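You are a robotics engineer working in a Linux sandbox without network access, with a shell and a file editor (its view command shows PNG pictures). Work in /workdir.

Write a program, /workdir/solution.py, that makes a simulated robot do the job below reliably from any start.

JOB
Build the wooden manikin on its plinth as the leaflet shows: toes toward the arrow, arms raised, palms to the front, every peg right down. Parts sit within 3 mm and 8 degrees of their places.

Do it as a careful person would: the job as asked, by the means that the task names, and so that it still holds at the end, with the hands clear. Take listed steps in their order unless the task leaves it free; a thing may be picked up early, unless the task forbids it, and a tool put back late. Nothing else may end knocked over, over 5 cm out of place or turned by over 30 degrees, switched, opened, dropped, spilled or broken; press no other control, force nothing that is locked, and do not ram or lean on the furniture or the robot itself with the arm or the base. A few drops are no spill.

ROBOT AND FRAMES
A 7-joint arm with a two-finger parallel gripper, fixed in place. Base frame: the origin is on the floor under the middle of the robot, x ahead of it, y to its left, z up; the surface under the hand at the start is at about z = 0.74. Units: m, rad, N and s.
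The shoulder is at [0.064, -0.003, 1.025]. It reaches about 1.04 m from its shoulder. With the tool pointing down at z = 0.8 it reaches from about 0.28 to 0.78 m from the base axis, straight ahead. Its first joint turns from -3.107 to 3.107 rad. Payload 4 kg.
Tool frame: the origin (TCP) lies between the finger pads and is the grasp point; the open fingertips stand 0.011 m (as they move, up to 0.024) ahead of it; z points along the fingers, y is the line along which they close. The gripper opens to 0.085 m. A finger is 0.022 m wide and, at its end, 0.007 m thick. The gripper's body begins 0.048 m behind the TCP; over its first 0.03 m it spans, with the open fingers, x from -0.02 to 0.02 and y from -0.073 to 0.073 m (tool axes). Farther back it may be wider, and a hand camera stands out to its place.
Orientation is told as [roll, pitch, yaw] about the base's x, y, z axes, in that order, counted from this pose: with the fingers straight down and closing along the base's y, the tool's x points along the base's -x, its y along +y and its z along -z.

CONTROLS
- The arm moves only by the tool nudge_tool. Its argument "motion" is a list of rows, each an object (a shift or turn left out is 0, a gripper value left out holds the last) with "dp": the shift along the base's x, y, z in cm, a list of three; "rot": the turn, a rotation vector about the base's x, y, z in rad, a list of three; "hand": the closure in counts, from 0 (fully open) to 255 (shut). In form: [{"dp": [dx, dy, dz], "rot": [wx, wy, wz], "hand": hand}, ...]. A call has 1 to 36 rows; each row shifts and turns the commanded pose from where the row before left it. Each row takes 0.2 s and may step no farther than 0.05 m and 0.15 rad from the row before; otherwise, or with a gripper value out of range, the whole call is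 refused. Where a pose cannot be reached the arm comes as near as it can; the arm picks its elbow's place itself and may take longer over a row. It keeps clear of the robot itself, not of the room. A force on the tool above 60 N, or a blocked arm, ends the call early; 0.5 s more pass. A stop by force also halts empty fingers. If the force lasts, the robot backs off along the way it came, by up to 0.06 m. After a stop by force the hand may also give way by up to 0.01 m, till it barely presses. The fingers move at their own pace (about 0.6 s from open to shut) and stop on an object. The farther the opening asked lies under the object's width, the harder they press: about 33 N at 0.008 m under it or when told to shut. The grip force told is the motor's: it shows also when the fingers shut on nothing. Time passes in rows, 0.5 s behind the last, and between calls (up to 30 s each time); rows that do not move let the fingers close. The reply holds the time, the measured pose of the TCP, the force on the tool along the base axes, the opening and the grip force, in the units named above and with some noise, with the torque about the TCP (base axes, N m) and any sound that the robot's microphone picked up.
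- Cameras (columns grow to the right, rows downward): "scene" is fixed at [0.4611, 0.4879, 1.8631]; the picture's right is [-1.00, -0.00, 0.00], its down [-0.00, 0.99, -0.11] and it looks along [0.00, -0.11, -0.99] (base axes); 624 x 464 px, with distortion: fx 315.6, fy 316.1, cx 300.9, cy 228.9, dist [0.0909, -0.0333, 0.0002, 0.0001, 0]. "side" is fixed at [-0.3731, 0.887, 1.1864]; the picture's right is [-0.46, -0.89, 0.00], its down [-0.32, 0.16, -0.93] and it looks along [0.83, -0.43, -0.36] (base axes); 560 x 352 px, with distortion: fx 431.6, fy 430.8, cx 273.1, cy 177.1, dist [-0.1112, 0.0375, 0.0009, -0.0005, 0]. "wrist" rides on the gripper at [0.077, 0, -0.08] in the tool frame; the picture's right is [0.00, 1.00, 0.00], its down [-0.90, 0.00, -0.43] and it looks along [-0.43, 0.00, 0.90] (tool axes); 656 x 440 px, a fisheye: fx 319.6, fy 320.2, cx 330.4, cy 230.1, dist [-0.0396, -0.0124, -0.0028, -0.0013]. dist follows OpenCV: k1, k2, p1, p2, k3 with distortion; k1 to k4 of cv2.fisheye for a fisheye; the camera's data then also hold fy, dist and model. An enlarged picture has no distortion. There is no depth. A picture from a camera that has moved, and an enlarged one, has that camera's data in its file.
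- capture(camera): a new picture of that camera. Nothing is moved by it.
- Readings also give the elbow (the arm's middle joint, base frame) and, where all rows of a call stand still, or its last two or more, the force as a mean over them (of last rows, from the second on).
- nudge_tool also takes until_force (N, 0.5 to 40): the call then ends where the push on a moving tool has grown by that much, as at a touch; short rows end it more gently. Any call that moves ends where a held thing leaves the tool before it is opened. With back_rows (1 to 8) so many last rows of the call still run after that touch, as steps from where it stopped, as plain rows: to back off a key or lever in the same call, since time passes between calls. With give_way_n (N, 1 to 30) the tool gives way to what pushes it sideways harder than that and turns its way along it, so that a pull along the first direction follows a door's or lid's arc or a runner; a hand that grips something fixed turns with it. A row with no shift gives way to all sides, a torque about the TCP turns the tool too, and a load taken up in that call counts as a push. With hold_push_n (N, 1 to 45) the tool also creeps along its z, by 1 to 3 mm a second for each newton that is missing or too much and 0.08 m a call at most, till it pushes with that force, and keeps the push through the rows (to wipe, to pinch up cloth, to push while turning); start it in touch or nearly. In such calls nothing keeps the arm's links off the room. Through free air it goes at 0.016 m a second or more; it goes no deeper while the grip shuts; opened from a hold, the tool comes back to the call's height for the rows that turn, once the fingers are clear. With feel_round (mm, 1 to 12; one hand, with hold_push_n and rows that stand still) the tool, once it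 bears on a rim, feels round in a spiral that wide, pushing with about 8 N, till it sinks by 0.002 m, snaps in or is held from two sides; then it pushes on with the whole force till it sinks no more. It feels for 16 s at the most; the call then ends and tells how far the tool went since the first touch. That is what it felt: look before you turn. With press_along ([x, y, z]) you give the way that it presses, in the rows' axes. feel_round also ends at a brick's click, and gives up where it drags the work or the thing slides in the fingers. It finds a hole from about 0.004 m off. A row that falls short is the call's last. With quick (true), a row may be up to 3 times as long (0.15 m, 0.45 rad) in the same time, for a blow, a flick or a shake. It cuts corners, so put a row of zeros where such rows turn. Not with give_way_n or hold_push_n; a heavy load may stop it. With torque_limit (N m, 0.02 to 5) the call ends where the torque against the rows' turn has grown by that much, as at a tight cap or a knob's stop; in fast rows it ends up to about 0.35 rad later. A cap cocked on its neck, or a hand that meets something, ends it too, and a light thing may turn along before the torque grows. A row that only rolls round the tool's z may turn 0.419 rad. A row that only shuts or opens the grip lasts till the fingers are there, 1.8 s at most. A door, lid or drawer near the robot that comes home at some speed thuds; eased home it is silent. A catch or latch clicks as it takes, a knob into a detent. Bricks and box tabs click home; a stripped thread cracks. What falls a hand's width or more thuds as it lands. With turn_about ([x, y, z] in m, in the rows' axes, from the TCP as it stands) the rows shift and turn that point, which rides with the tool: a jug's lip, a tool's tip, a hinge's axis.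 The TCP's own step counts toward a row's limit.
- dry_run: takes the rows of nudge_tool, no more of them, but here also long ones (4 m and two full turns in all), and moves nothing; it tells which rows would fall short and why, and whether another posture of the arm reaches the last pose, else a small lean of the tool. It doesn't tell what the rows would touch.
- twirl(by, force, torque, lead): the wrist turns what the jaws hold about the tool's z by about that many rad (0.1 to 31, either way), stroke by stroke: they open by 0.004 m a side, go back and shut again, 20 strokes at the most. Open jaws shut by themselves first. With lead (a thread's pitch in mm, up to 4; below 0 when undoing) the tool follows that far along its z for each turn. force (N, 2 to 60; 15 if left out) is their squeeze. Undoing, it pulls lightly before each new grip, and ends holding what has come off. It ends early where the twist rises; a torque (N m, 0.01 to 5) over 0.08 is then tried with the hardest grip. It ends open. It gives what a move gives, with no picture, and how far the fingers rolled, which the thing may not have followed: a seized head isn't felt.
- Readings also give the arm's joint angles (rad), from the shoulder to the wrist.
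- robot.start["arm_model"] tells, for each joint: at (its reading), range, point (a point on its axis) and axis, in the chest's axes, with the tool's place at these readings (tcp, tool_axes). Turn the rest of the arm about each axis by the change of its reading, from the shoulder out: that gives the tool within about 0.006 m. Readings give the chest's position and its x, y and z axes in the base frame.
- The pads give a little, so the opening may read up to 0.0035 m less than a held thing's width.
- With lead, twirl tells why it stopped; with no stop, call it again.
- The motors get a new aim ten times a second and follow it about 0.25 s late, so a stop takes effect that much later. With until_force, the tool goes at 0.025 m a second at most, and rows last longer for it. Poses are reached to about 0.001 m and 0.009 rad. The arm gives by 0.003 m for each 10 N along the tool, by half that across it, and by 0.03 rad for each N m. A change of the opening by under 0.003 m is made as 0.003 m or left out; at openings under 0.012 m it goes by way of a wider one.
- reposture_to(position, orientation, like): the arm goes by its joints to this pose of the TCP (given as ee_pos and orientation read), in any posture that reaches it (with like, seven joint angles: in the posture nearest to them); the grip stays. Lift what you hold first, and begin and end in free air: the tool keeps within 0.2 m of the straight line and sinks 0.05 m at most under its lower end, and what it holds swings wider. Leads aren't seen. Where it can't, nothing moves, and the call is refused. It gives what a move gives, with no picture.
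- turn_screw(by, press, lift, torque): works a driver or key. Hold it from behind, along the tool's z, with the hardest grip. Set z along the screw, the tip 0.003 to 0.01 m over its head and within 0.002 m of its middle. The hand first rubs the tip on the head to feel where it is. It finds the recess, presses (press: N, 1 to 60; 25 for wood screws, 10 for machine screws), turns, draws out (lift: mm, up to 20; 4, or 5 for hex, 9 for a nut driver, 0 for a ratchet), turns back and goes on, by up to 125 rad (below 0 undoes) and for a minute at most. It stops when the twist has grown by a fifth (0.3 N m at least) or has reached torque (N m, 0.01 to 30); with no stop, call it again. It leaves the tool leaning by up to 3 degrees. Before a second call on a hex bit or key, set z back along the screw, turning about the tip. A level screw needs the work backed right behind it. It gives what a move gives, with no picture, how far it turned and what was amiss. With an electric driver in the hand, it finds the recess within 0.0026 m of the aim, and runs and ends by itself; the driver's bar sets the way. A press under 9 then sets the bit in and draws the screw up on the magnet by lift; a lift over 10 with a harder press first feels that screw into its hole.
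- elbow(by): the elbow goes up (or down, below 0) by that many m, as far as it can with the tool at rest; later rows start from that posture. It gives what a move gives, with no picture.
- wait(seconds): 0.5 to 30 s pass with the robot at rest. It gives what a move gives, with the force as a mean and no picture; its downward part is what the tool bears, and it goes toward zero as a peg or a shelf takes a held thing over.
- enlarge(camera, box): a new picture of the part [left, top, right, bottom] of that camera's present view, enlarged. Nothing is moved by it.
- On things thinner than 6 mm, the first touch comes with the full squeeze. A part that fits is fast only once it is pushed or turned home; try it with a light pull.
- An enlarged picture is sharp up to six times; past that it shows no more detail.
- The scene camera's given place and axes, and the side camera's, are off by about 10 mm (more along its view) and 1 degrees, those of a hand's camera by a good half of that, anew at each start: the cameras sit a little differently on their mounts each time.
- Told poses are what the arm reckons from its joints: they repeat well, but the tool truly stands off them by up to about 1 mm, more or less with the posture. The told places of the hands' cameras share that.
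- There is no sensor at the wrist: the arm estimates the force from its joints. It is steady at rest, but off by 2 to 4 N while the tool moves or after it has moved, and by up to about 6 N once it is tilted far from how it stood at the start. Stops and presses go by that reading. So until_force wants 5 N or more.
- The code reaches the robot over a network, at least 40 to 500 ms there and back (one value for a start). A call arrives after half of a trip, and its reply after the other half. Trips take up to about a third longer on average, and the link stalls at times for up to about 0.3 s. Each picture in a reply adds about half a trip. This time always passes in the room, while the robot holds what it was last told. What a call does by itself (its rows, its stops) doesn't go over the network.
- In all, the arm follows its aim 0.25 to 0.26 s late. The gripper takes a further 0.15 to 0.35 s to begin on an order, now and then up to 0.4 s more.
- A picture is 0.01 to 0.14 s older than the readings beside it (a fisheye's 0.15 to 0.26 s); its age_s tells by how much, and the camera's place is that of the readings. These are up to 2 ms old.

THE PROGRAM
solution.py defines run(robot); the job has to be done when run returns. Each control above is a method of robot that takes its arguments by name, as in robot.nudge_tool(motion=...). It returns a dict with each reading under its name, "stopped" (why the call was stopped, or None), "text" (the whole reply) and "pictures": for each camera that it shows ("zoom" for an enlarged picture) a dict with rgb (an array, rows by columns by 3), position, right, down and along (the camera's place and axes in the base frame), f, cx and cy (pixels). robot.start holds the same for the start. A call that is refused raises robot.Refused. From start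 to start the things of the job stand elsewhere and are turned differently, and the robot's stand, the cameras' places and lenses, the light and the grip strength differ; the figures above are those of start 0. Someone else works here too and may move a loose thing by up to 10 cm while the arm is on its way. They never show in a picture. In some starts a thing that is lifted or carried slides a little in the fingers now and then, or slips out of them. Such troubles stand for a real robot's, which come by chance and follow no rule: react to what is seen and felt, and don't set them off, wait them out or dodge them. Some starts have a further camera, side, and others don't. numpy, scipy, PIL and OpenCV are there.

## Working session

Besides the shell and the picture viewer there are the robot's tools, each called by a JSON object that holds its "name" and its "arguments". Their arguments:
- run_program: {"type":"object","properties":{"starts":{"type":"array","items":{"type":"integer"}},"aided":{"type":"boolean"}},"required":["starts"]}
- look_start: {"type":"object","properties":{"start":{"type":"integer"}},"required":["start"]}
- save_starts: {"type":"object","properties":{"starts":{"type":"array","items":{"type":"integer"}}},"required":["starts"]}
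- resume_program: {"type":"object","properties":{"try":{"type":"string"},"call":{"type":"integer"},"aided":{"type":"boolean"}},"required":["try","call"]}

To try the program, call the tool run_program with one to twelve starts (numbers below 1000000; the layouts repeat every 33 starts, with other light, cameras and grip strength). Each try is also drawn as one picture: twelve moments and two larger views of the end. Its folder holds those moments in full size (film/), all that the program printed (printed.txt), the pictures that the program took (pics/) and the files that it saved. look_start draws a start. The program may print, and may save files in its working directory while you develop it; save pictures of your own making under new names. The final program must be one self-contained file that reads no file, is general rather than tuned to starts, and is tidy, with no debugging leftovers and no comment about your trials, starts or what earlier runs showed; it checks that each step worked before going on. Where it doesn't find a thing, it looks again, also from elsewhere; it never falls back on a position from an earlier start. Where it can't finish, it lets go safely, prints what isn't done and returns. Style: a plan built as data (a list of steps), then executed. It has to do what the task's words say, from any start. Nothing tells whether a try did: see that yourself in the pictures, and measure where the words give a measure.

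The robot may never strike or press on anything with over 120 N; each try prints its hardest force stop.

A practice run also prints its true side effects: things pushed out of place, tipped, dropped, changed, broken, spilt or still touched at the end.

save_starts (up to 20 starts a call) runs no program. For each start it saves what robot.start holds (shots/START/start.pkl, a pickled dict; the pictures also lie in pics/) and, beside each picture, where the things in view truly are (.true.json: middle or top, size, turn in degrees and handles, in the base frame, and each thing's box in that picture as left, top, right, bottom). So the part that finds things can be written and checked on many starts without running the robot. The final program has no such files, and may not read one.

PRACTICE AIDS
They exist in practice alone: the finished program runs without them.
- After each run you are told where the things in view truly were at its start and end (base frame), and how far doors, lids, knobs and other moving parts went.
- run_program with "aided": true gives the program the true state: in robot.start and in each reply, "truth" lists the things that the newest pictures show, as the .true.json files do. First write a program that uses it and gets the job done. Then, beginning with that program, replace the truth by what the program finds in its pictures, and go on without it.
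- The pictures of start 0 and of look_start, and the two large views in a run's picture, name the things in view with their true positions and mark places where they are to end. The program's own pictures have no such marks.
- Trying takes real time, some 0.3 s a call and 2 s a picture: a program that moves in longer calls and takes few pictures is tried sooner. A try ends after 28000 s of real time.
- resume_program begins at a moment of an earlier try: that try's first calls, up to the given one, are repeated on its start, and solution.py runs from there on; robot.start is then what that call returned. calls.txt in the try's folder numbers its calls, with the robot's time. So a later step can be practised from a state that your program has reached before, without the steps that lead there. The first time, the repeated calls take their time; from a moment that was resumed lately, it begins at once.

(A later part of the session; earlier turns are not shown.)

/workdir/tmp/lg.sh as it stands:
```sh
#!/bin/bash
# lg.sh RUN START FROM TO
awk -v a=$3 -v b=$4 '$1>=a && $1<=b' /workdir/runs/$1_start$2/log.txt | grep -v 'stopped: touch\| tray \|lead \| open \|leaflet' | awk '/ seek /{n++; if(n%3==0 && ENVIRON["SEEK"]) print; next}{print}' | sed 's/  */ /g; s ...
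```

```bash
cd /workdir; cat dev/src/50_job.py
```

```text
# ---------------------------------------------------------------- the job

@dataclass(frozen=True)
class Step:
    name: str
    kind: Kind
    sockets: tuple        # (the name of a part, the number of its socket) for each peg
    turn: float = 0.0     # about the vertical, from the plinth


# The leaflet's order; it leaves free which side of a pair comes first.
PLAN = [
    Step('right foot', FOOT, (('plinth', 0),)),
    Step('left foot', FOOT, (('plinth', 1),)),
    Step('right shin', SHIN, (('right foot', 0),)),
    Step('left shin', SHIN, (('left foot', 0),)),
    Step('right thigh', THIGH, (('right shin', 0),)),
    Step('left thigh', THIGH, (('left shin', 0),)),
    Step('hips', HIPS, (('right thigh', 0), ('left thigh', 0))),
    Step('chest', CHEST, (('hips', 0),)),
    Step('head', HEAD, (('chest', 0),)),
    Step('right upper arm', UPPER_ARM, (('chest', 1),), np.pi),
    Step('left upper arm', UPPER_ARM, (('chest', 2),)),
    Step('right forearm', FOREARM, (('right upper arm', 0),)),
    Step('left forearm', FOREARM, (('left upper arm', 0),)),
    Step('right hand', HAND, (('right forearm', 0),)),
    Step('left hand', HAND, (('left forearm', 0),)),
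]

# Where a peg tries for its socket: mm away from the camera, and sideways.
SEARCH = [(0, 0), (0, 0), (1.5, 0), (-1.5, 0), (0, 1.5), (0, -1.5)]
# How a peg that sticks in the mouth is eased in: a step aside (mm along x and y), then a push (N).
PUSHES = [((0, 0), 6), ((0, 0), 12), ((0, 0), 18), ((1, 0), 15), ((-2, 0), 15), ((1, 1), 15), ((0, -2), 15)]
CLEAR = PEG + 3 * MM      # how high over its place a part is lined up
SEATED = 1.0 * MM         # a part that stands no higher than this is right down
PATIENCE = 15             # tries in a row without a step forward
TIME_LIMIT = 4200         # seconds


class Hand:
    """Takes, holds and puts down parts."""

    def __init__(self, eyes, finder):
        self.eyes, self.finder, self.arm, self.room = eyes, finder, eyes.arm, eyes.room

    def look_again(self, part):
        """Corrects a loose part's pose by a close picture."""
        views, others = [self.eyes.close_up(part.middle, 2.6 * part.kind.radius)], self.room.things(part)
        seen = fit(part, views, others, NEAR, slack((2, 2, 3), (2, 2, 0.5)))
        share = support(seen, views, others)
        log('   at pick', (seen.middle - part.middle) * 1e3, difference(seen.pose, part.pose)[0] / DEG, '%.2f' % share)  # dev
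        if share < 0.5:
            keep('gone', (part, views))  # dev
            self.room.lose(part)
            raise Trouble(f'the {part.kind.name} is not where it was')
        part.pose = seen.pose

    def take(self, part, move):
        arm, tip = self.arm, Z * fingertip(move.width)
        arm.open_to(move.width + OPEN_BY)
        arm.travel(backed_off(part.pose @ move.grip))
        self.look_again(part)
        tool = part.pose @ move.grip
        arm.settle(backed_off(tool), tip)
        touched = arm.straight(tool, 0.005, until_force=7)
        blocked = touched and np.linalg.norm(difference(tool, arm.tool)[1]) > 2 * MM
        if not blocked:
            if not touched:
                arm.settle(tool, tip)
            log('   open %.1f' % (arm.opening * 1e3 - move.width * 1e3), (apply(arm.tool, tip) - apply(tool, tip)) * 1e3)  # dev
            arm.open_to(0.0)
        log('   closed %.1f for %.1f' % (arm.opening * 1e3, move.width * 1e3), arm.force, arm.reply['grasp_force'])  # dev
        if blocked or abs(arm.opening - move.width + 0.5 * MM) > 3.5 * MM:
            self.room.lose(part)
            arm.open_to(max(arm.opening, move.width) + OPEN_BY)
            arm.straight(backed_off(arm.tool), 0.01)
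            raise Trouble(f'the fingers did not close on the {part.kind.name}')
        self.room.loose.remove(part)
        held = inverse(arm.tool) @ part.pose
        arm.held = Part(part.kind, shifted(held, -Y * apply(held @ move.grip, tip)[1]))
        arm.nudge([row(Z * 0.003)] * 5 + [row(Z * 0.01)] * 3)

    def shove(self, part):
        """Pushes a part that cannot be taken to where there is more room."""
        arm = self.arm
        start, end, shift = Planner(self.room).stroke(part)
        log('== shove', part.kind.name, shift * 1e3, 'tilt %.0f' % (np.arccos(-start[2, 2]) / DEG))  # dev
        arm.open_to(0.0)
        arm.travel(backed_off(start))
        self.look_again(part)
        if not arm.straight(start, 0.005, until_force=7):
            arm.straight(end, 0.003, until_force=9)
            part.pose = shifted(part.pose, shift)
        self.room.lose(part)
        arm.straight(backed_off(arm.tool), 0.01)

    def picture(self, rested=False):
        return self.eyes.close_up(self.arm.load.middle, 2.3 * self.arm.held.kind.radius + 0.012, rested)

    def seek(self, views):
        """Where the held part is seen: as it was thought to lie, close to that, and wherever it may have slid to.

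        Each of the three comes with its merit; the farther it would have swung, the less that is.
        It may also have rolled, and an oval part that was held by its edges may lie flat by now.
        """
        tool, before, others = self.arm.tool, self.arm.load, self.room.things()
        pads = apply(tool, Z * (fingertip(self.arm.opening) - 0.01))

        def rated(part, usual):
            swing = np.linalg.norm(difference(part.pose, usual)[0])
            return support(part, views, others) + 0.15 * socket_support(part, views, others) - 0.25 * swing, part

        def fitted(swing, shift, reaches, turns, shifts, roll=0):
            rolled = before.pose @ before.kind.rolled(roll * DEG)
            start = Part(before.kind, moved(rolled, np.r_[tool[:3, 1] * swing * DEG, shift], pads))
            stiffness = slack(turns, shifts, tool[:3, :3])
            return rated(fit(start, views, others, reaches, stiffness, apply(inverse(before.pose), pads), sockets=True), rolled)

        found = [fitted(0, 0 * Z, NEAR[1:], (2, 3, 3), 0.5)]
        found += [fitted(swing, 0 * Z, NEAR, (2.5, 8, 4), (4, 0.6, 4)) for swing in (0, -6, 6, -13, 13, -21, 21)]
        if before.kind.ways < 4 and max(merit for merit, _ in found) < 0.8:
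            found += [fitted(swing, 0 * Z, NEAR, 8, (4, 0.6, 4), roll)
                      for swing in (0, -10, 10) for roll in (-35, -22, -11, 11, 22, 35)]
        if max(merit for merit, _ in found) < 0.62:
            edgewise = before.kind.ways == 2 and abs(before.pose[:3, 0] @ tool[:3, 1]) > 0.7
            found += [fitted(swing, shift, WIDE[1:], (5, 15, 6), (8, 1, 8), roll) for swing in np.arange(-5, 6) * 11
                      for shift in (0 * Z, -0.008 * Z, 0.008 * tool[:3, 2]) for roll in ((0, 90) if edgewise else (0,))]
        for m, p in (rated(before, before.pose), found[0], max(found, key=lambda f: f[0])): log('      seek', (apply(p.pose, apply(inverse(before.pose), pads)) - pads) @ tool[:3, :3] * 1e3, difference(p.pose, before.pose)[0] @ tool[:3, :3] / DEG, '%.2f' % m)  # dev
        return rated(before, before.pose), found[0], max(found, key=lambda f: f[0])

    def measure(self, views):
        """Finds how the part lies in the fingers; tells whether it was seen well."""
        views = [view.carried_to(self.arm.tool) for view in views]
        _, close, best = self.seek(views)
        merit, part = best if best[0] > close[0] + 0.06 else close
        if merit < 0.65 or merit > close[0]: keep('held', (part, views, self.arm.load))  # dev
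        if merit > 0.4:
            turned_part, lead = squared(part, views, self.room.things(), 6 * DEG)
            self.arm.held = Part(part.kind, inverse(self.arm.tool) @ (turned_part if lead > 1 else part).pose)
        return merit > 0.4

    def has_slid(self, view):
        """Tells whether the part has clearly slid in the fingers, and if so notes how it lies now."""
        (unmoved, before), _, (merit, part) = self.seek([view])
        slide = np.linalg.norm(np.cross(part.skin - before.skin, unit(part.skin - view.eye)), axis=1).max()
        log('   slid? %.1f mm, %.2f -> %.2f' % (slide * 1e3, unmoved, merit))  # dev
        if slide < 1 * MM or merit < max(unmoved + 0.16, 0.5):
            return False
        self.arm.held = Part(part.kind, inverse(self.arm.tool) @ part.pose)
        return True

    def let_go(self):
        """Opens the fingers and draws them back; gives the part."""
        arm, part = self.arm, self.arm.load
        arm.held = None
        arm.open_to(arm.opening + OPEN_BY)
        arm.straight(backed_off(arm.tool), 0.005)
        return part

    def put_down(self, rest=None):
        """Sets the held part on the table, at a site if it can, and looks how it lies."""
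        arm = self.arm
        for _ in range(2):
            self.measure([self.picture()])
            if not rest or rest.cost_as_held(arm.held, arm.opening) == np.inf:
                rest = Planner(self.room).rest_for(arm.held, arm.opening, arm.tool[:3, 3])
            tool = rest.pose @ inverse(arm.held.pose)
            arm.travel(raised(tool))
        if not arm.straight(raised(tool, 0.005), 0.005, until_force=6):
            arm.settle(raised(tool, 0.005), arm.held.middle)
            arm.slide(-Z * 0.007, 0.001, until_force=5)
        part = self.let_go()
        self.room.lose(part)
        self.finder.examine(part.middle)


class Builder:
    """Works through the plan."""

    def __init__(self, robot):
        self.room = Room(Linkage(robot.start))
        self.arm = Arm(robot, self.room)
        _CLOCK[0] = self.arm  # dev
        self.eyes = Eyes(robot, self.arm)
        self.finder = Finder(robot, self.eyes, [step.kind for step in PLAN])
        self.hand = Hand(self.eyes, self.finder)
        self.under_way = None           # the step whose part is being carried
        self.aim = None                 # the pose that it is carried to

    # ------------------------------------------------------------ the figure

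    def parents(self, step):
        return [self.room.plinth if name == 'plinth' else self.room.built[name] for name, _ in step.sockets]

    def mouths(self, step):
        return np.array([apply(part.pose, part.kind.sockets[k]) for part, (_, k) in zip(self.parents(step), step.sockets)])

    def goal(self, step):
        """Where a step's part belongs, by where the parts under it are."""
        mouths = self.mouths(step)
        yaw = heading(mouths[1] - mouths[0]) if len(mouths) > 1 else heading(self.room.plinth.pose[:3, 0]) + step.turn
        return flat_pose(*mouths.mean(0), yaw)

    def measure_parents(self, step, views):
        """Corrects the poses of the parts under a step; tells whether they were seen well."""
        for part in self.parents(step):
            others = self.room.things(part)
            stiffness = slack((0.2, 0.2, 1) if part.kind is PLINTH else (0.7, 0.7, 1.5), (1.5, 1.5, 0.3))
            found = [fit(part, views, others, NEAR, stiffness)]
            if support(found[0], views, others) < 0.55:
                found += [fit(Part(part.kind, shifted(part.pose, shift)), views, others, NEAR[2:], stiffness)
                          for shift in plane_grid((0, 0), 5 * MM, 2.5 * MM, 0).reshape(-1, 3)]
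            share, seen = max(((support(p, views, others), p) for p in found), key=lambda f: f[0])
            log('   socket', part.kind.name, (seen.middle - part.middle) * 1e3, difference(seen.pose, part.pose)[0] / DEG, '%.2f' % share)  # dev
            if share < 0.3:
                keep('socket', (part, views))  # dev
                return False
            part.pose = seen.pose
        return True

    def inspect(self, step):
        """Measures how a built part sits; gives how far it stands above its place."""
        part, views = self.room.built[step.name], []
        for enough in (0.5, 0.45, 0.37):
            views += self.eyes.look_around(part.middle - Z * 0.01, 0.13, 2, views, best_slant=0.9, distances=(0.22,))
            self.measure_parents(step, views)
            goal, others = self.goal(step), self.room.things(part)
            found = [fit(Part(part.kind, raised(goal, height * MM)), views, others, NEAR,
                         slack((2 + height, 2 + height, 3), (0.7, 0.7, 3)), 0 * Z) for height in (0, 3, 6, 9)]
            seen = max(found, key=lambda p: support(p, views, others))
            spin, shift = difference(seen.pose, goal)
            log('   SITS', step.name, shift * 1e3, spin / DEG, '%.2f' % support(seen, views, others))  # dev
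            keep('sits', (step.name, seen, views))  # dev
            if support(seen, views, others) > enough and np.linalg.norm(shift[:2]) < 2.5 * MM:
                part.pose = seen.pose
                return shift[2]
            if support(seen, views, others) < 0.15:
                break
        if not self.finder.follow_plinth():
            self.room.lose(part)
        raise Trouble(f'the {step.name} is not in its place')

    def press(self, part, proud, force):
        """Presses a part down with the shut fingertips."""
        self.arm.open_to(0.0)
        tool = Planner(self.room).pressing_pose(part)
        self.arm.travel(raised(tool, 0.025))
        self.arm.settle(raised(tool, 0.005), Z * fingertip(0.0))
        self.arm.slide(-Z * (proud + 0.01), 0.001, until_force=force)
        log('   pressed', (self.arm.tool - tool)[:3, 3] * 1e3, self.arm.force)  # dev
        self.arm.slide(Z * (proud + 0.03), 0.005)

    def make_sure(self, step):
        """Sees to it that a built part is right down."""
        for force in (9, 13, 18):
            proud = self.inspect(step)
            if proud < SEATED:
                return
            self.press(self.room.built[step.name], proud, force)
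        if self.inspect(step) > 2 * SEATED:
            self.room.loose.append(self.room.built.pop(step.name))
            raise Trouble(f'the {step.name} does not go down')

    def review(self):
        """Checks the plinth, and the topmost parts, which show that those under them are in place too."""
        self.finder.follow_plinth()
        for step in reversed(PLAN):
            bearing = {name for other in PLAN if other.name in self.room.built for name, _ in other.sockets}
            if step.name in self.room.built and step.name not in bearing:
                self.make_sure(step)

    # ------------------------------------------------------------ pegs into sockets

    def tool_for(self, step):
        """The best pose of the tool that has the held part in its place."""
        held = self.arm.held
        sites = Planner(self.room).goal_sites(step.kind, self.goal(step))
        costs = [site.cost_as_held(held, self.arm.opening) + np.linalg.norm(difference(site.pose, self.aim)[0]) * 2 for site in sites]
        if min(costs) == np.inf:
            raise Trouble(f'the {step.name} cannot be set in as it lies in the fingers')
        self.aim = sites[np.argmin(costs)].pose
        return self.aim @ inverse(held.pose)

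    def spying_poses(self, step):
        """Two poses above the goal from which the camera sees past the held part to the sockets."""
        arm, shape, cloud = self.arm, self.arm.shape(), self.room.cloud(self.mouths(step).mean(0))
        tool = self.tool_for(step)
        rim = np.vstack([mouth + turned([(-4 * MM, 9 * MM)])[::2] for mouth in self.mouths(step)])
        solids = gripper(arm.opening)[1][:7] + [planes @ inverse(arm.held.pose) for planes in arm.held.kind.faces]
        shifts, merits = [], []
        for shift in itertools.product(*[np.arange(-2, 3) * 0.015] * 2, (0.028, 0.045)):
            T = shifted(tool, shift)
            if arm.linkage.solve(T)[1][0] > 0 and self.room.gap(T, shape, cloud) > 4 * MM:
                hidden = np.any([crosses(planes, self.eyes.mount[:3, 3], apply(inverse(T), rim)) for planes in solids], 0)
                shifts.append(shift)
                merits.append(-hidden.mean() - 3 * np.linalg.norm(shift))
        if not shifts:
            raise Trouble(f'there is no room above the place of the {step.name}')
        shifts, sight = np.array(shifts), unit(rim.mean(0) - apply(tool, self.eyes.mount[:3, 3]))
        last = shifts[np.argmax(merits)]
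        first = shifts[np.argmax(merits + 8 * np.minimum(np.linalg.norm(np.cross(shifts - last, sight), axis=1), 0.05))]
        return shifted(tool, first), shifted(tool, last)

    def take_aim(self, step):
        """Measures the held part and its sockets from right above them, and brings its peg close to them."""
        sockets, held = [], []
        for tool in self.spying_poses(step):
            self.arm.travel(tool)
            if step.kind is FOOT:
                sockets.append(self.eyes.close_up(self.room.plinth.middle, 0.19))
            else:
                sockets.append(self.eyes.close_up(self.mouths(step).mean(0) - Z * 0.012, 0.1))
            held.append(self.hand.picture(True))
        keep('aim', (step.name, self.parents(step), sockets, held, self.arm.load, self.room.things()))  # dev
        if not self.hand.measure(held) and not self.hand.measure(held[1:]):
            raise Trouble(f'the {step.name} is not seen well in the fingers')
        for view in sockets:
            view.hiding = [Part(step.kind, view.tool @ self.arm.held.pose)]
        if not self.measure_parents(step, sockets):
            raise Trouble(f'the place of the {step.name} is not seen where it was')
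        self.arm.travel(raised(self.tool_for(step), 0.024))
        self.arm.straight(raised(self.tool_for(step), CLEAR), 0.005, until_force=6)

    def line_up(self, step, height, offset):
        """Brings the held part upright to a height over its place, and so far beside it; gives a last picture of it."""
        for _ in range(5):
            view, tool = self.hand.picture(), self.tool_for(step)
            away = unit((self.aim[:3, 3] - view.eye) * (1, 1, 0))
            tool = shifted(tool, Z * height + (offset[0] * away + offset[1] * np.cross(Z, away)) * MM)
            if not self.arm.trim(tool, apply(self.arm.held.pose, -Z * PEG)):
                tip = apply(self.arm.held.pose, -Z * PEG); log('   lined up', _, (apply(self.arm.tool, tip) - apply(tool, tip)) * 1e3, difference(self.arm.tool, tool)[0] / DEG)  # dev
                keep('over', (step.name, self.room.things(), view, self.arm.load))  # dev
                return view
        log('   not lined up')  # dev
        return self.hand.picture()

    def miss(self, step):
        """How far the held part is from its place."""
        return self.arm.load.pose[:3, 3] - self.goal(step)[:3, 3]

    def push_home(self, step):
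        """Pushes the lined-up part down, and tells whether its peg went in.

        A peg that has entered is not drawn back, as the part under it would come along.
        """
        for aside, force in PUSHES:
            base = self.arm.force  # dev
            self.arm.slide(np.r_[aside, 0] * MM)
            self.arm.slide(-Z * (self.miss(step)[2] + 2.5 * MM), 0.001, until_force=force)
            log('   down to %.1f' % (self.miss(step)[2] * 1e3), self.arm.force - base)  # dev
            view = self.hand.picture()
            self.hand.has_slid(view)
            keep('down', (step.name, self.room.things(), view, self.arm.load))  # dev
            miss = self.miss(step)
            log('   miss', miss * 1e3)  # dev
            if np.linalg.norm(miss[:2]) > 3.5 * MM or miss[2] > PEG + 0.3 * MM or self.arm.load.pose[2, 2] < np.cos(9 * DEG):
                return False
            if miss[2] < (2 if force < 15 else 5) * MM:
                return True
        return miss[2] < 8 * MM

    def insert(self, step):
        """Brings the held part over its sockets, pushes it home and lets go."""
        measured = None
        for k, offset in enumerate(SEARCH):
            if k == 1 or self.arm.held is not measured:
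                self.take_aim(step)
                if self.hand.has_slid(self.line_up(step, CLEAR, offset)):
                    self.arm.slide(Z * 0.01, 0.005)
                    self.take_aim(step)
                measured = self.arm.held
            self.line_up(step, CLEAR, offset)
            if self.push_home(step):
                self.under_way, self.room.built[step.name] = None, Part(step.kind, self.goal(step))
                self.hand.let_go()
                return
            self.arm.slide(Z * (CLEAR - self.miss(step)[2]), 0.002)
        raise Trouble(f'the {step.name} does not find its socket')

    # ------------------------------------------------------------ the course of the work

    def pending(self):
        return [step for step in PLAN if step.name not in self.room.built]

    def choose(self, steps, parts):
        """Which of some like steps to take first, with which part and move, so that the other one stays easy too."""
        options = [(np.inf, steps[0], parts[0], None)]
        for step, part in itertools.product(steps, parts):
            move = Planner(self.room).next_move(part, self.goal(step))
            if move:
                planner = Planner(self.room.after(step.name, part, self.goal(step)))
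                later = [planner.next_move(other, self.goal(last))
                         for last, other in itertools.product(steps, parts) if last is not step and other is not part]
                options.append((move.cost + sum(m.cost if m else 20 for m in later), step, part, move))
        return min(options, key=lambda option: option[0])[1:]

    def advance(self):
        """Builds the next part in, or brings it to where it can be taken better."""
        steps = [step for step in self.pending() if step.kind is self.pending()[0].kind]
        if all(part.kind is not steps[0].kind for part in (*self.room.loose, *self.room.lost)):
            self.finder.find_again(steps[0].kind, self.room.plinth.middle)
        while self.room.lost:
            lost = self.room.lost.pop()
            self.finder.find_again(lost.kind, lost.middle)
        parts = [part for part in self.room.loose if part.kind is steps[0].kind]
        if not parts:
            return self.look_in_place(steps)
        step, part, move = self.choose(steps, parts)
        if not move:
            return self.hand.shove(part)
        log('==', step.name, 'cost %.2f' % move.cost, 'final' if move.target.final else 'rest %.0f' % (np.arccos(move.target.pose[2, 2]) / DEG), 'w %.1f' % (move.width * 1e3), 'tilts %.0f %.0f' % tuple(np.arccos(-(T @ move.grip)[2, 2]) / DEG for T in (part.pose, move.target.pose)), 'tcp', move.grip[:3, 3] * 1e3)  # dev
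        self.hand.take(part, move)
        if move.target.final:
            self.under_way, self.aim = step, move.target.pose
            self.insert(step)
            return self.make_sure(step)
        return self.hand.put_down(move.target)

    def look_in_place(self, steps):
        """A part that is nowhere on the table may be in its place after all."""
        for step in steps:
            self.room.built[step.name] = Part(step.kind, self.goal(step))
            with suppress(Trouble):
                return self.make_sure(step)
            self.room.built.pop(step.name, None)
        raise Trouble(f'the {steps[0].name} is not to be found')

    def recover(self):
        """After trouble: frees the hand, and checks the figure. A part that slipped over its place may be in it."""
        step, self.under_way = self.under_way, None
        self.arm.slide(Z * 0.025, 0.005, until_force=8)
        if self.arm.held:
            self.hand.put_down()
        elif step and np.linalg.norm(self.room.lost[-1].middle - self.goal(step)[:3, 3]) < 0.075:
            self.room.built[step.name] = Part(step.kind, self.goal(step))
        self.review()

    def build(self):
        self.arm.slide(Z * max(0.0, 1.07 - self.arm.tool[2, 3]))
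        self.finder.explore()
        keep('room', dict(table=self.room.table, edges=self.room.edges, leaflet=self.room.leaflet, trays=self.room.trays, plinth=self.room.plinth, loose=self.room.loose, errors=self.arm.errors))  # dev
        log('explored; missing', [k.name for k in self.finder.missing()], 'surveys', self.finder.surveys, self.arm.errors * 1e3)  # dev
        best, tries, troubled = 0, 0, False
        while tries < PATIENCE:
            try:
                if troubled:
                    self.recover()
                elif not self.pending():
                    self.review()
                troubled = False
                if not self.pending():
                    return
                self.advance()
            except Trouble as trouble:
                print('Trouble:', trouble)
                log('TROUBLE', trouble)  # dev
                troubled = True
            best, tries = (len(self.room.built), 0) if len(self.room.built) > best else (best, tries + 1)
        raise Trouble('there were too many tries in vain')

    def withdraw(self):
        """Lets go of what is held, and takes the hand well away from the figure."""
        if self.arm.held:
            self.hand.put_down()
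        if self.room.plinth:
            side = heading(self.room.plinth.middle)
            self.arm.travel(hanging(turn(Z * (side - np.copysign(0.7, side))) @ (0.5, 0, 1.1)))


def run(robot):
    _LOG[0] = _LOG[0] or open('log.txt', 'w')  # dev
    builder, left = Builder(robot), []
    for phase, deadline, name in ((builder.build, TIME_LIMIT, 'the last check'), (builder.withdraw, np.inf, 'drawing back')):
        try:
            builder.arm.deadline = deadline
            phase()
        except (Trouble, TimeUp) as trouble:
            print('Given up:', trouble)
            left.append(name)
    left = [step.name for step in builder.pending()] + left
    print('Not done: ' + ', '.join(left) if left else 'The manikin is built.')
    log('END', left, 'cpu %.0f' % _time.process_time())  # dev
```

```bash
cd /workdir; cat dev/src/35_finding.py
```

```text
# ---------------------------------------------------------------- finding things

def plane_grid(middle, half, cell, z):
    """Points on a level square or rectangle, as rows by columns; x grows along a row."""
    xs, ys = (c + np.arange(-round(h / cell), round(h / cell) + 1) * cell for c, h in zip(middle, np.broadcast_to(half, 2)))
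    return np.dstack([*np.meshgrid(xs, ys), np.full((len(ys), len(xs)), z)])


def disc(radius):
    return cv2.getStructuringElement(cv2.MORPH_ELLIPSE, (2 * radius + 1,) * 2)


def outer_rectangle(points):
    """The corners of the least rectangle around some points, seen from above; what juts out narrowly is left out."""
    points = points[:, :2].astype(np.float32)
    if len(points) < 100:
        raise Trouble('the table is not in sight')
    for side in unit(np.diff(cv2.boxPoints(cv2.minAreaRect(points))[:3], axis=0)):
        strips = (points @ side / 0.01 - (points @ side).min() / 0.01).astype(int)
        counts = np.bincount(strips)
        points = points[counts[strips] > 0.2 * np.median(counts[strips])]
    return cv2.boxPoints(cv2.minAreaRect(points)).astype(float)


def table_outline(picture):
    """The corners of the table's top, from a fixed camera's picture."""
    grid = plane_grid((0.3, 0), 1.3, 0.01, TABLE)
    at = project(picture, apply(inverse(told_pose(picture)), grid))
    bare = sample(table_map(cv2.GaussianBlur(picture['rgb'], (0, 0), 1)), at) > 0.5
    bare = cv2.morphologyEx(bare.astype(np.uint8), cv2.MORPH_OPEN, disc(2))
    labels = ndimage.label(cv2.dilate(bare, disc(8)))[0] * bare
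    return outer_rectangle(grid[labels == 1 + np.bincount(labels.ravel(), minlength=2)[1:].argmax()])


class Survey:
    """What wide pictures from several places agree on, over a grid along the table's sides."""

    CELL = 3 * MM

    def __init__(self, room, corners, views):
        across, along = sorted(corners[1:3] - corners[:2], key=np.linalg.norm)
        middle = corners.mean(0)
        self.frame = flat_pose(*middle, 0, heading(across * np.sign(across @ middle)))
        self.grid = apply(self.frame, plane_grid((0, 0), np.linalg.norm([across, along], axis=1) / 2 + 0.04, self.CELL, TABLE))
        self.room, self.views = room, views
        self.top = room.inside(self.grid) > 0

    def looks(self, points, maps, backed=False):
        """What each view's map shows at some points; nan where it tells nothing."""
        found = []
        for view, image in zip(self.views, maps):
            values = sample(np.where(view.unknown(self.room.parts()), np.nan, image), view.pixels(points), np.nan)
            told = np.linalg.norm(points - view.eye, axis=-1) < 0.75
            if backed:
                told[told] = self.room.backed(view.eye, points[told])
            found.append(np.where(told, values, np.nan))
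        return np.array(found)

    def covered(self, height=0.0):
        """For each cell, 0 if a view sees the bare table through it at a height, 1 if none does, else nan."""
        return 1 - np.fmax.reduce(self.looks(self.grid + Z * height, [table_map(view.rgb) for view in self.views]))

    def table(self):
        """The corners of the table's top."""
        found = cv2.morphologyEx((self.covered() < 0.5).astype(np.uint8), cv2.MORPH_OPEN, disc(4))
        return outer_rectangle(self.grid[found > 0])

    def rectangle(self, filled, size, angles, open_back=False):
        """The pose of the rectangle that is best filled and has an empty border, and how well."""
        best = (-np.inf, None)
        inner = np.round(np.array(size) / self.CELL / 2).astype(int) * 2 + 1
        stencil = np.full(inner[::-1] + 10, -1.0, np.float32)
        stencil[5:-5, 5:-5] = 1
        if open_back:
            stencil[:, -5:] = 0
        stencil = np.where(stencil > 0, 1 / (stencil > 0).sum(), stencil / (stencil < 0).sum())
        reach = int(np.hypot(*stencil.shape) / 2) + 1
        for angle in angles:
            warp = cv2.getRotationMatrix2D((stencil.shape[1] // 2, stencil.shape[0] // 2), -angle / DEG, 1)
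            warp[:, 2] += reach - np.array(stencil.shape[::-1]) // 2
            scores = cv2.filter2D(filled.astype(np.float32), -1, cv2.warpAffine(stencil, warp, (2 * reach + 1,) * 2),
                                  borderType=cv2.BORDER_CONSTANT)
            cell = np.unravel_index(scores.argmax(), scores.shape)
            if scores[cell] > best[0]:
                best = (scores[cell], flat_pose(*self.grid[cell][:2], TABLE, heading(self.frame[:3, 0]) + angle))
        return best[::-1]

    def plinth(self):
        wood = self.looks(self.grid + Z * PLINTH_HEIGHT, [wood_map(view.rgb) for view in self.views])
        filled = np.nansum(wood, 0) / np.maximum(np.isfinite(wood).sum(0), 2) * self.top
        place, score = self.rectangle(filled, np.ptp(PLINTH.corners, axis=0)[:2], np.arange(0, 180, 4) * DEG)
        if score < 0.45:
            raise Trouble('the plinth is not in sight')
        return Part(PLINTH, shifted(place, Z * PLINTH_HEIGHT))

    def leaflet(self):
        """The corners of the leaflet's stand, which is the one wide thing on the table."""
        filled = np.nan_to_num(self.covered(), nan=0.3) * self.top
        found = [self.rectangle(filled * (apply(inverse(self.frame), self.grid)[..., 0] * np.cos(way) > -0.05),
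                                (0.15, 0.43), way + np.arange(-30, 31, 1.5) * DEG, True) for way in (0, np.pi)]
        place, score = max(found, key=lambda f: f[1])
        log('leaflet', [round(float(f[1]), 2) for f in found], place[:2, 3], heading(place[:3, 0]) / DEG)  # dev
        return apply(place @ flat_pose(-0.075, 0, 0), LEAFLET) if score > 0.35 else None

    def under(self, solids):
        """The cells under some convex solids, given by their corners."""
        mask = np.zeros(self.top.shape, np.uint8)
        for corners in solids:
            cells = apply(inverse(self.frame), corners)[:, :2] / self.CELL + np.array(mask.shape[::-1]) // 2
            cv2.fillConvexPoly(mask, cv2.convexHull(np.round(cells).astype(np.int32)), 1)
        return mask > 0

    def trays(self):
        """The trays; where the pictures tell nothing, they stay as they were known."""
        room, trays = self.room, []
        filled = self.covered(TRAY_HEIGHT - 2 * MM)
        filled = np.where(np.isnan(filled), self.under(tray.pieces[0] for tray in room.trays), filled) * self.top
        filled[self.under(solid for solid in (room.plinth.pieces[0], room.leaflet) if solid is not None)] = 0
        while len(trays) < len(TRAYS):
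            kinds = [kind for kind in TRAYS if all(tray.kind is not kind for tray in trays)]
            found = [self.rectangle(filled, np.ptp(kind.corners, axis=0)[:2], np.arange(0, 180, 2) * DEG) for kind in kinds]
            kind, (place, score) = max(zip(kinds, found), key=lambda f: f[1][1])
            if score < 0.4:
                break
            tray = Part(kind, shifted(place, Z * (room.table - TABLE + TRAY_HEIGHT)))
            trays.append(fit(tray, self.views, room.parts(), (2,) * 6, slack((0.01, 0.01, 3), (5, 5, 0.01))))
            log('  ', kind.name, '%.2f' % score, trays[-1].middle * 1e3, (trays[-1].middle - tray.middle) * 1e3)  # dev
            filled[self.under(tray.pieces)] = 0
        return trays

    def wood(self, points=None):
        """Of some points, else of all over the table, those where unknown wood seems to be, and how sure each is."""
        if points is None:
            points = np.vstack([self.grid[self.top] + Z * height for height in np.arange(4, 60, 6) * MM])
        wood = np.minimum(1.2 * self.looks(points, [view.wood for view in self.views], True), 1)
        agreed = np.nansum(wood, 0) / np.maximum(np.isfinite(wood).sum(0) + 0.4, 2.4)
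        return points[agreed > 0.5], agreed[agreed > 0.5] ** 4

    def glare(self, spots):
        """For some places, whether all that looks like wood around them is merely burnt out, as in a patch of sun."""
        around = plane_grid((0, 0), 0.018, self.CELL, -0.01).reshape(-1, 3)
        warm = self.looks(np.array(spots)[:, None] + around, [warm_map(view.rgb) for view in self.views])
        return np.nansum(warm, (0, 2)) < 0.01 * np.isfinite(warm).sum((0, 2))


def heaps(points, shares, known, tried):
    """The middles and weights of the heaps of wood that neither a known part nor a tried place accounts for."""
    free = np.ones(len(points), bool)
    for part in known:
        free &= cKDTree(part.skin).query(points, distance_upper_bound=0.01)[0] > 0.007
    for spot in tried:
        free &= np.linalg.norm((points - spot)[:, :2], axis=1) > 0.024
    points, shares, found = points[free], shares[free], []
    while len(points) and len(found) < 30:
        tree = cKDTree(points[:, :2])
        seeds = thinned(points[:, :2], 0.008)
        weight = [shares[near].sum() for near in tree.query_ball_point(seeds, 0.018)]
        if max(weight) < 2:
            break
        middle = seeds[np.argmax(weight)]
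        for _ in range(3):
            near = tree.query_ball_point(middle, 0.025)
            middle = np.average(points[near, :2], 0, shares[near])
        found.append((np.r_[middle, TABLE + 0.024], max(weight)))
        far = np.linalg.norm(points[:, :2] - middle, axis=1) > 0.03
        points, shares = points[far], shares[far]
    return found


def likely_poses(kind, every_way):
    ups = [Z] + [up for up in kind.lies if up[2] < 0.999]
    if every_way:
        ups = [turn(Z * b) @ turn(Y * a) @ Z for a in np.arange(22, 170, 22) * DEG
               for b in np.arange(0, 2 * np.pi / kind.ways ** (2 if kind.ways == 4 else 1), 0.42 / np.sin(a))]
    for up in ups:
        span = 2 * np.pi / (kind.ways ** (4 if kind.ways == 4 else 1) if abs(up[2]) > 0.999 else 1)
        yield [(up, yaw) for yaw in np.arange(0, span, 15 * DEG)]


def identify(spot, views, room, kinds, every_way):
    """The part near a spot that best accounts for the wood in some pictures, and its support."""
    cell, z, size, play = 1.5 * MM, TABLE + 0.02, 56, 20
    grid, known = plane_grid(spot[:2], (size + play) * cell, cell, z), room.things()
    evidence = [sample(np.where(view.unknown(room.parts()), 0, 2 * view.wood - 1).astype(np.float32), view.pixels(grid))
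                for view in views]
    evidence = [np.where(room.backed(view.eye, grid), wood, np.minimum(wood, 0)) for view, wood in zip(views, evidence)]
    slants = [(spot - view.eye)[:2] / (view.eye[2] - z) / cell for view in views]

    def scores(part):
        maps = []
        for view, wood in zip(views, evidence):
            shade = np.zeros((2 * size + 1,) * 2, np.uint8)
            for piece in part.pieces:
                flat = view.eye[:2] + (piece - view.eye)[:, :2] * (z - view.eye[2]) / (piece[:, 2:] - view.eye[2])
                cv2.fillConvexPoly(shade, cv2.convexHull((((flat - spot[:2]) / cell + size) * 8).astype(np.int32)), 1, shift=3)
            x, y, w, h = cv2.boundingRect(shade)
            maps.append(cv2.matchTemplate(wood[y:y + h + 2 * play, x:x + w + 2 * play],
                                          shade[y:y + h, x:x + w].astype(np.float32), cv2.TM_CCORR)
                        if w else np.zeros((2 * play + 1,) * 2))
        return maps

    guesses = []
    for kind in kinds:
        for family in likely_poses(kind, every_way):
            found = []
            for up, yaw in family:
                part = Part(kind, kind.resting(up, yaw, *spot[:2]))
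                maps = scores(part)
                for rise in (0, 6.5 * MM, TRAY_HEIGHT):
                    total = sum(np.roll(m, -np.round(slant * rise)[::-1].astype(int), (0, 1)) for m, slant in zip(maps, slants))
                    row, column = np.unravel_index(total.argmax(), total.shape)
                    found.append((total.max(), yaw, shifted(part.pose, ((column - play) * cell, (row - play) * cell, rise))))
            first = max(found, key=lambda f: f[0])
            other = max(found, key=lambda f: f[0] - 1e6 * (abs(wrapped(f[1] - first[1])) < 1.0))
            lowest = max(found[::3], key=lambda f: f[0])
            guesses += [(f[0], Part(kind, f[2])) for f in {id(f): f for f in (first, other, lowest)}.values()]
    guesses.sort(key=lambda guess: -guess[0])
    best = (0, None, 0)
    for score, guess in guesses[:16]:
        if score < max(0.6 * guesses[0][0], 40):
            break
        part = fit(guess, views, known, WIDE[2:], slack(30, 20))
        share = support(part, views, known)
        merit = sum(m[play, play] for m in scores(part)) * share ** 2
        if merit > best[0] and abs(part.skin[:, 2].min() - TABLE - 0.012) < 0.018:
            best = (merit, part, share)
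    return best[1:]


def arrow_forward(plinth, views):
    """The plinth turned so that its arrow lies where the pictures show something white."""
    patch = ARROW.mean(0) + (ARROW - ARROW.mean(0)) * 0.4

    def whiteness(T):
        spot, beside = (apply(T, patch + X * x) for x in (0, 0.03))
        return np.median([np.log((sample(view.rgb, view.pixels(spot))[..., 2].mean() + 10)
                                 / (sample(view.rgb, view.pixels(beside))[..., 2].mean() + 10)) for view in views])

    log('arrow', whiteness(plinth.pose), whiteness(plinth.pose @ flat_pose(0, 0, 0, np.pi)))  # dev
    return Part(PLINTH, max(plinth.pose, plinth.pose @ flat_pose(0, 0, 0, np.pi), key=whiteness))


class Finder:
    """Fills the room's picture of what stands where, and mends it when things have moved."""

    SURE = 0.6

    def __init__(self, robot, eyes, wanted):
        self.eyes, self.arm, self.room, self.wanted = eyes, eyes.arm, eyes.room, wanted
        self.corners = table_outline(robot.start['pictures']['scene'])
        self.sightings = []
        self.surveys = 0

    def missing(self):
        """How many parts of each kind there are whose places are not known."""
        return Counter(self.wanted) - Counter(part.kind for part in (*self.room.parts(), self.arm.held) if part)

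    def wide_views(self):
        """Pictures from two arcs over the table, each time from somewhat other places."""
        across = min(self.corners[1:3] - self.corners[:2], key=np.linalg.norm)
        ahead = heading(across * np.sign(across @ self.corners.mean(0)))
        ends = np.clip(ahead + np.array((0.95, -0.95)) + (0, 0.2, -0.2)[self.surveys % 3], -1.4, 1.4)
        bearings = np.linspace(*sorted(ends, key=lambda end: abs(end - heading(self.arm.tool[:3, 3]))), 9)
        stations = [(0.6, bearing, 0.05) for bearing in bearings[::2]] + [(0.46, bearing, -0.1) for bearing in bearings[-2::-2]]
        self.surveys += 1
        views, cloud = [], self.room.cloud()
        for radius, bearing, lean in stations:
            out = turn(Z * bearing) @ X
            for height in (1.17, 1.23, 1.29):
                eye = out * radius + Z * height
                tool = self.eyes.aimed(eye, eye - Z + out * lean, out)
                if self.arm.linkage.solve(tool)[1][0] > 0 and self.room.gap(tool, self.arm.shape(), cloud) > 0.02:
                    self.arm.travel(tool)
                    views.append(self.eyes.wide())
                    break
        return views

    def find_plinth(self, survey):
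        """Finds the plinth, and on it how the camera sits."""
        self.room.plinth, plinth = None, survey.plinth()
        views = self.eyes.look_around(plinth.middle, 0.23, 7, distances=(0.36, 0.2), rolls=(0, 1.5, 1.5, 0, -1.5, -1.5, 0))
        errors = calibrate([(plinth, views)], self.arm.errors, np.repeat((20, 14, 9, 6, 3, 2, 2, 1.5, 1, 0.6), 2))
        keep('plinth', (plinth.pose, views))  # dev
        log('plinth', plinth.pose[:3, 3] * 1e3, 'support %.2f' % support(plinth, views), errors * 1e3)  # dev
        if support(plinth, views) < 0.35:
            raise Trouble('the plinth is not where it seemed to be')
        self.arm.errors = errors
        self.room.plinth = arrow_forward(plinth, views)
        self.room.table = plinth.pose[2, 3] - PLINTH_HEIGHT
        self.sightings = [(self.room.plinth, views)]

    def map_table(self, views):
        """Finds the table's edges and the leaflet."""
        for view in views:
            view.correct(self.arm.errors)
        self.room.edges = ConvexHull(Survey(self.room, self.corners, views).table()).equations
        survey = Survey(self.room, self.corners, views)
        self.room.leaflet = survey.leaflet()
        self.room.unknown_height = 0.09
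        return survey

    def examine(self, spot):
        """Looks closely at a place, and notes the missing part that is there, if one is."""
        views = self.eyes.look_around(spot, 0.14, 3)
        for again in (False, True):
            part, share = identify(spot, views, self.room, self.missing(), False)
            if part and share < 0.72:
                part, share = max((part, share), identify(part.middle, views, self.room, self.missing(), True), key=lambda f: f[1])
            if part and 0.3 < share < self.SURE:
                share = max(share, lenient_support(part, views, self.room.things()) - 0.12)
            log('   spot', spot[:2] * 1e3, *((part.kind.name, part.middle * 1e3, '%.2f' % share) if part else ()))  # dev
            if not part or share < 0.3 or (share > self.SURE and np.linalg.norm((part.middle - spot)[:2]) < 0.03) or again:
                break
            spot = part.middle
            views += self.eyes.look_around(spot, 0.14, 2, views)
        if not part or share < (self.SURE if len(views) <= 3 else 0.5):
            keep('miss', (spot, views))  # dev
            return None
        others = self.room.things()
        for _ in range(3):
            part, lead = squared(fit(part, views, others, FINE), views, others)
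            if lead > 3.5:
                break
            views += self.eyes.look_around(part.pose[:3, 3], 0.09, 2, views, 0.95, (0.2,))
        log('        lead %.1f' % lead, 'tilt %.0f' % (np.arccos(part.pose[2, 2]) / DEG))  # dev
        self.room.loose.append(part)
        if self.sightings:
            self.sightings.append((part, views))
            self.arm.errors = calibrate(self.sightings, self.arm.errors, (2, 1.5, 1, 0.6))
        return part

    def search(self, survey, near=None, in_glare=True):
        """Finds the trays in a survey, and looks at its heaps of wood until no part is missing.

        It begins near a place, else near the hand; the heaps that may be mere glare come last, if at all.
        """
        self.room.trays = survey.trays()
        for view in survey.views:
            self.room.mark_wood(view)
        points, tried = None, []
        while self.missing() and len(tried) < 10:
            points, shares = survey.wood(points)
            found = heaps(points, shares, self.room.parts(), tried)
            if not found:
                break
            plinth = PLINTH.faces[0] @ inverse(shifted(self.room.plinth.pose, Z * 0.014))
            spots, weights = map(np.array, zip(*found))
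            doubts = 12 / weights + 0.3 * (beyond(plinth, spots) < 5 * MM) + 2 * survey.glare(spots)
            if doubts.min() > 2 and not in_glare:
                break
            spot = spots[np.argmin(np.linalg.norm(spots - (self.arm.tool[:3, 3] if near is None else near), axis=1) + doubts)]
            log('  heap', *[(int(w), round(d, 1)) for s, w, d in zip(spots, weights, doubts.tolist()) if (s == spot).all()])  # dev
            if not self.examine(spot):
                tried.append(spot)

    def explore(self):
        """Finds the table, the plinth, the trays and all parts."""
        for _ in range(3):
            try:
                views = self.wide_views()
                keep('wide', (self.corners, views))  # dev
                if not self.room.plinth:
                    self.find_plinth(self.map_table(views))
                self.search(self.map_table(views))
            except Trouble as trouble:
                print('While looking around,', trouble)
                log('explore trouble', trouble)  # dev
            if not self.missing():
                break
        if not self.room.plinth:
            raise Trouble('the plinth was not found')
        self.arm.errors = calibrate(self.sightings, self.arm.errors, (1.5, 1, 0.6, 0.6, 0.5))
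        self.room.table = self.room.plinth.pose[2, 3] - PLINTH_HEIGHT
        keep('sight', self.sightings)  # dev
        self.sightings = None
        self.room.unknown_height = 0.0

    def find_again(self, kind, place):
        """Looks for a missing part: first under a place and around it, then over the whole table."""
        near, count = np.r_[place[:2], TABLE + 0.024], self.missing()[kind]
        if count:
            self.examine(near)
        for k in range(4):
            if self.missing()[kind] < max(count, 1):
                return
            views = self.wide_views() if k % 2 else self.eyes.look_around(near, None, 4 + k, distances=(0.31,))
            keep('again', (self.corners, views))  # dev
            self.search(Survey(self.room, self.corners, views), near, k % 2)

    def follow_plinth(self):
        """Tells whether the plinth has been moved; if so, the figure has gone with it."""
        room, before = self.room, self.room.plinth
        level = slack((0.2, 0.2, 5), (10, 10, 0.2))
        views = self.eyes.look_around(before.middle, 0.23, 2, distances=(0.3,))
        seen = fit(before, views, room.things(before), (2, 2, 2, 1.5, 1, 0.6), level)
        log('   plinth', (seen.middle - before.middle) * 1e3, '%.2f' % support(seen, views, room.things(before)))  # dev
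        if support(seen, views, room.things(before)) < 0.35:
            room.unknown_height = max(part.skin[:, 2].max() for part in (before, *room.built.values())) - room.table
            try:
                room.plinth = None
                seen = Survey(room, self.corners, self.wide_views()).plinth()
                views = self.eyes.look_around(seen.middle, 0.26, 3, distances=(max(0.3, room.unknown_height + 0.17),))
                seen = fit(Part(PLINTH, shifted(seen.pose, Z * (room.table - TABLE))), views, (), WIDE, level)
            finally:
                room.plinth, room.unknown_height = before, 0.0
            if support(seen, views) < 0.3:
                raise Trouble('the plinth is not to be found')
            seen = arrow_forward(seen, views)
        spin, shift = difference(seen.pose, before.pose)
        if np.linalg.norm(shift[:2]) < 2.5 * MM and abs(spin[2]) < 2 * DEG:
            return False
        for part in (*room.built.values(), before):
            part.pose = moved(part.pose, np.r_[0, 0, spin[2], shift[:2], 0], before.pose[:3, 3])
        return True
```

```bash
cd /workdir; grep -n "TROUBLE\|==" runs/026_start195/log.txt | cut -c1-140; ls runs/026_start195 | head -80
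```

```text
56: 500 == left foot cost 0.63 final w 15.8 tilts 2 15 tcp [-0.    3.22 33.23]
78: 612 == right foot cost 9.05 rest 90 w 8.9 tilts 11 75 tcp [-18.11 -38.48   2.96]
91: 698 == right foot cost 3.28 final w 15.8 tilts 45 45 tcp [ -0.   -14.46  35.66]
120: 791 == right shin cost 0.00 final w 18.0 tilts 0 0 tcp [-0.   -0.   50.19]
142: 898 == left shin cost 0.00 final w 18.0 tilts 0 0 tcp [ 0.    0.   50.19]
171: 973 == left thigh cost 1.74 final w 24.2 tilts 31 60 tcp [19.97 -5.35 43.53]
175:1014 TROUBLE the thigh slipped out of the fingers
183:1078 == left thigh cost 1.68 final w 24.2 tilts 19 75 tcp [18.77  5.03 44.31]
205:1190 == right thigh cost 3.52 final w 20.8 tilts 43 45 tcp [20.01  5.36 69.1 ]
232:1355 TROUBLE the right thigh is not in its place
324:2498 TROUBLE the right thigh is not to be found
408:3581 TROUBLE the right thigh is not to be found
calls.txt
film
film.png
k001_wide.pkl
k002_plinth.pkl
k003_miss.pkl
k004_sight.pkl
k005_room.pkl
k006_aim.pkl
k007_over.pkl
k008_over.pkl
k009_down.pkl
k010_sits.pkl
k011_held.pkl
k012_aim.pkl
k013_over.pkl
k014_over.pkl
k015_down.pkl
k016_down.pkl
k017_sits.pkl
k018_aim.pkl
k019_over.pkl
k020_down.pkl
k021_sits.pkl
k022_aim.pkl
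k023_over.pkl
k024_over.pkl
k025_down.pkl
k026_down.pkl
k027_sits.pkl
k028_sits.pkl
k029_sits.pkl
k030_aim.pkl
k031_over.pkl
k032_over.pkl
k033_down.pkl
k034_sits.pkl
k035_aim.pkl
k036_held.pkl
k037_over.pkl
k038_over.pkl
k039_down.pkl
k040_sits.pkl
k041_sits.pkl
k042_sits.pkl
k043_sits.pkl
k044_sits.pkl
k045_miss.pkl
k046_again.pkl
k047_miss.pkl
k048_miss.pkl
k049_miss.pkl
k050_miss.pkl
k051_miss.pkl
k052_miss.pkl
k053_miss.pkl
k054_again.pkl
k055_miss.pkl
k056_miss.pkl
k057_miss.pkl
k058_miss.pkl
k059_miss.pkl
k060_miss.pkl
k061_miss.pkl
k062_miss.pkl
k063_miss.pkl
k064_miss.pkl
k065_again.pkl
k066_miss.pkl
k067_miss.pkl
k068_miss.pkl
k069_miss.pkl
k070_miss.pkl
k071_miss.pkl
k072_miss.pkl
k073_again.pkl
k074_miss.pkl
k075_miss.pkl
k076_miss.pkl
k077_miss.pkl
```

```bash
cd /workdir; SEEK=1 tmp/lg.sh 026 195 1185 1400; cat tmp/k.py; python3 tmp/k.py 4 'runs/026_start195/k03[5-9]*' 'runs/026_start195/k04[0-2]*'
```

```text
1190 socket shin [0.07 0.4 -0.08] [0.12 0.04 -0.12] 0.84
1190 SITS left thigh [0.09 -0.07 0.33] [-0.07 -0.01 -1.47] 0.85
1190 == right thigh cost 3.52 final w 20.8 tilts 43 45 tcp [20.01 5.36 69.1 ]
1209 at pick [-0.22 -0.03 -0.36] [0.14 0.4 0.13] 0.88
1221 closed 19.5 for 20.8 [-1.3 -0.3 2.9] 19.8
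1236 seek [-1.91 -0.02 2.82] [1.4 -1.99 3.81] 0.62
1236 socket shin [0.17 0.07 -0.2 ] [0.27 0.03 0.06] 0.68
1260 lined up 1 [0.06 0.05 -0.08] [-0.02 0.37 -0.11]
1260 seek [-5.76 -0.02 6.15] [-2.51 13.06 2.21] 0.68
1260 slid? 16.0 mm, 0.57 -> 0.68
1267 lined up 0 [0.06 0.05 -0.08] [-0.02 0.37 -0.11]
1272 down to -0.6 [1. -1. 3.8]
1273 seek [0. -0.01 0. ] [-0.02 -1.04 -0.41] 0.62
1273 slid? 1.4 mm, 0.53 -> 0.62
1273 miss [0.65 -0.05 -0.47]
1299 socket shin [-0.22 -0.02 0.17] [-0.14 0.2 -0.31] 0.66
1299 SITS right thigh [-0. 0.28 0.47] [-0.03 -0.2 0.19] 0.16
1326 socket shin [0.09 -0.25 0.18] [0.11 0.1 -0.21] 0.68
1326 SITS right thigh [0.37 -0.42 6.12] [0.62 -0.4 -0.56] 0.19
1342 socket shin [0. 0.03 0.06] [0.07 -0.01 -0.39] 0.66
1342 SITS right thigh [-0.03 0.08 2.99] [1.21 0.02 -0.81] 0.18
1355 plinth [-0.16 -0.36 -0.32] 0.83
1355 TROUBLE the right thigh is not in its place
1368 plinth [-0.07 0.17 -0.13] 0.81
1386 socket shin [0.62 -0.45 0.06] [-0.19 0.7 0.11] 0.76
1386 SITS left thigh [0.14 -0.02 0.38] [-0.5 0.9 1.48] 0.84
1399 socket foot [-0.26 0.28 0.19] [-0.27 -0.61 -0.52] 0.83
1399 SITS right shin [-0.1 0.11 0.2 ] [-0.23 0.13 -0.88] 0.68
import sys; sys.path.insert(0,'/workdir/dev')
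from dv import *
ims=[]
for pat in sys.argv[2:]:
  for f in sorted(glob.glob(pat)):
    d=unpack(pickle.load(open(f,'rb'))); t=f.split('_')[-1][:-4]; n=len(ims)
    if t=='aim': ims+=[draw(v,d[1]) for v in d[2]]+[draw(v,[Part(d[4].kind,v.tool@inverse(d[3][-1].tool)@d[4].pose)]) for v in d[3]]
    if t in('over','down'): ims.append(draw(d[2],[d[3]],d[1]))
    if t=='held':
        for v in d[1]: ims.append(draw(v.carried_to(d[1][-1].tool),[d[0]]))
    if t=='sits': ims+=[draw(v,[d[1]]) for v in d[2]]
    if t in('gone','socket'): ims+=[draw(v,[d[0]]) for v in d[1]]
    if t=='miss': ims+=[v.raw[...,::-1].copy() for v in d[1]]
    if t in('again','wide'): ims+=[v.raw[...,::-1].copy() for v in d[1]]
    for im in ims[n:]: cv2.putText(im,f.split('/')[-1][:-4],(5,25),0,.8,(255,0,255),2)
c=int(sys.argv[1]); mont(ims,'/workdir/tmp/a.png',c,min(440,1800//c))
```

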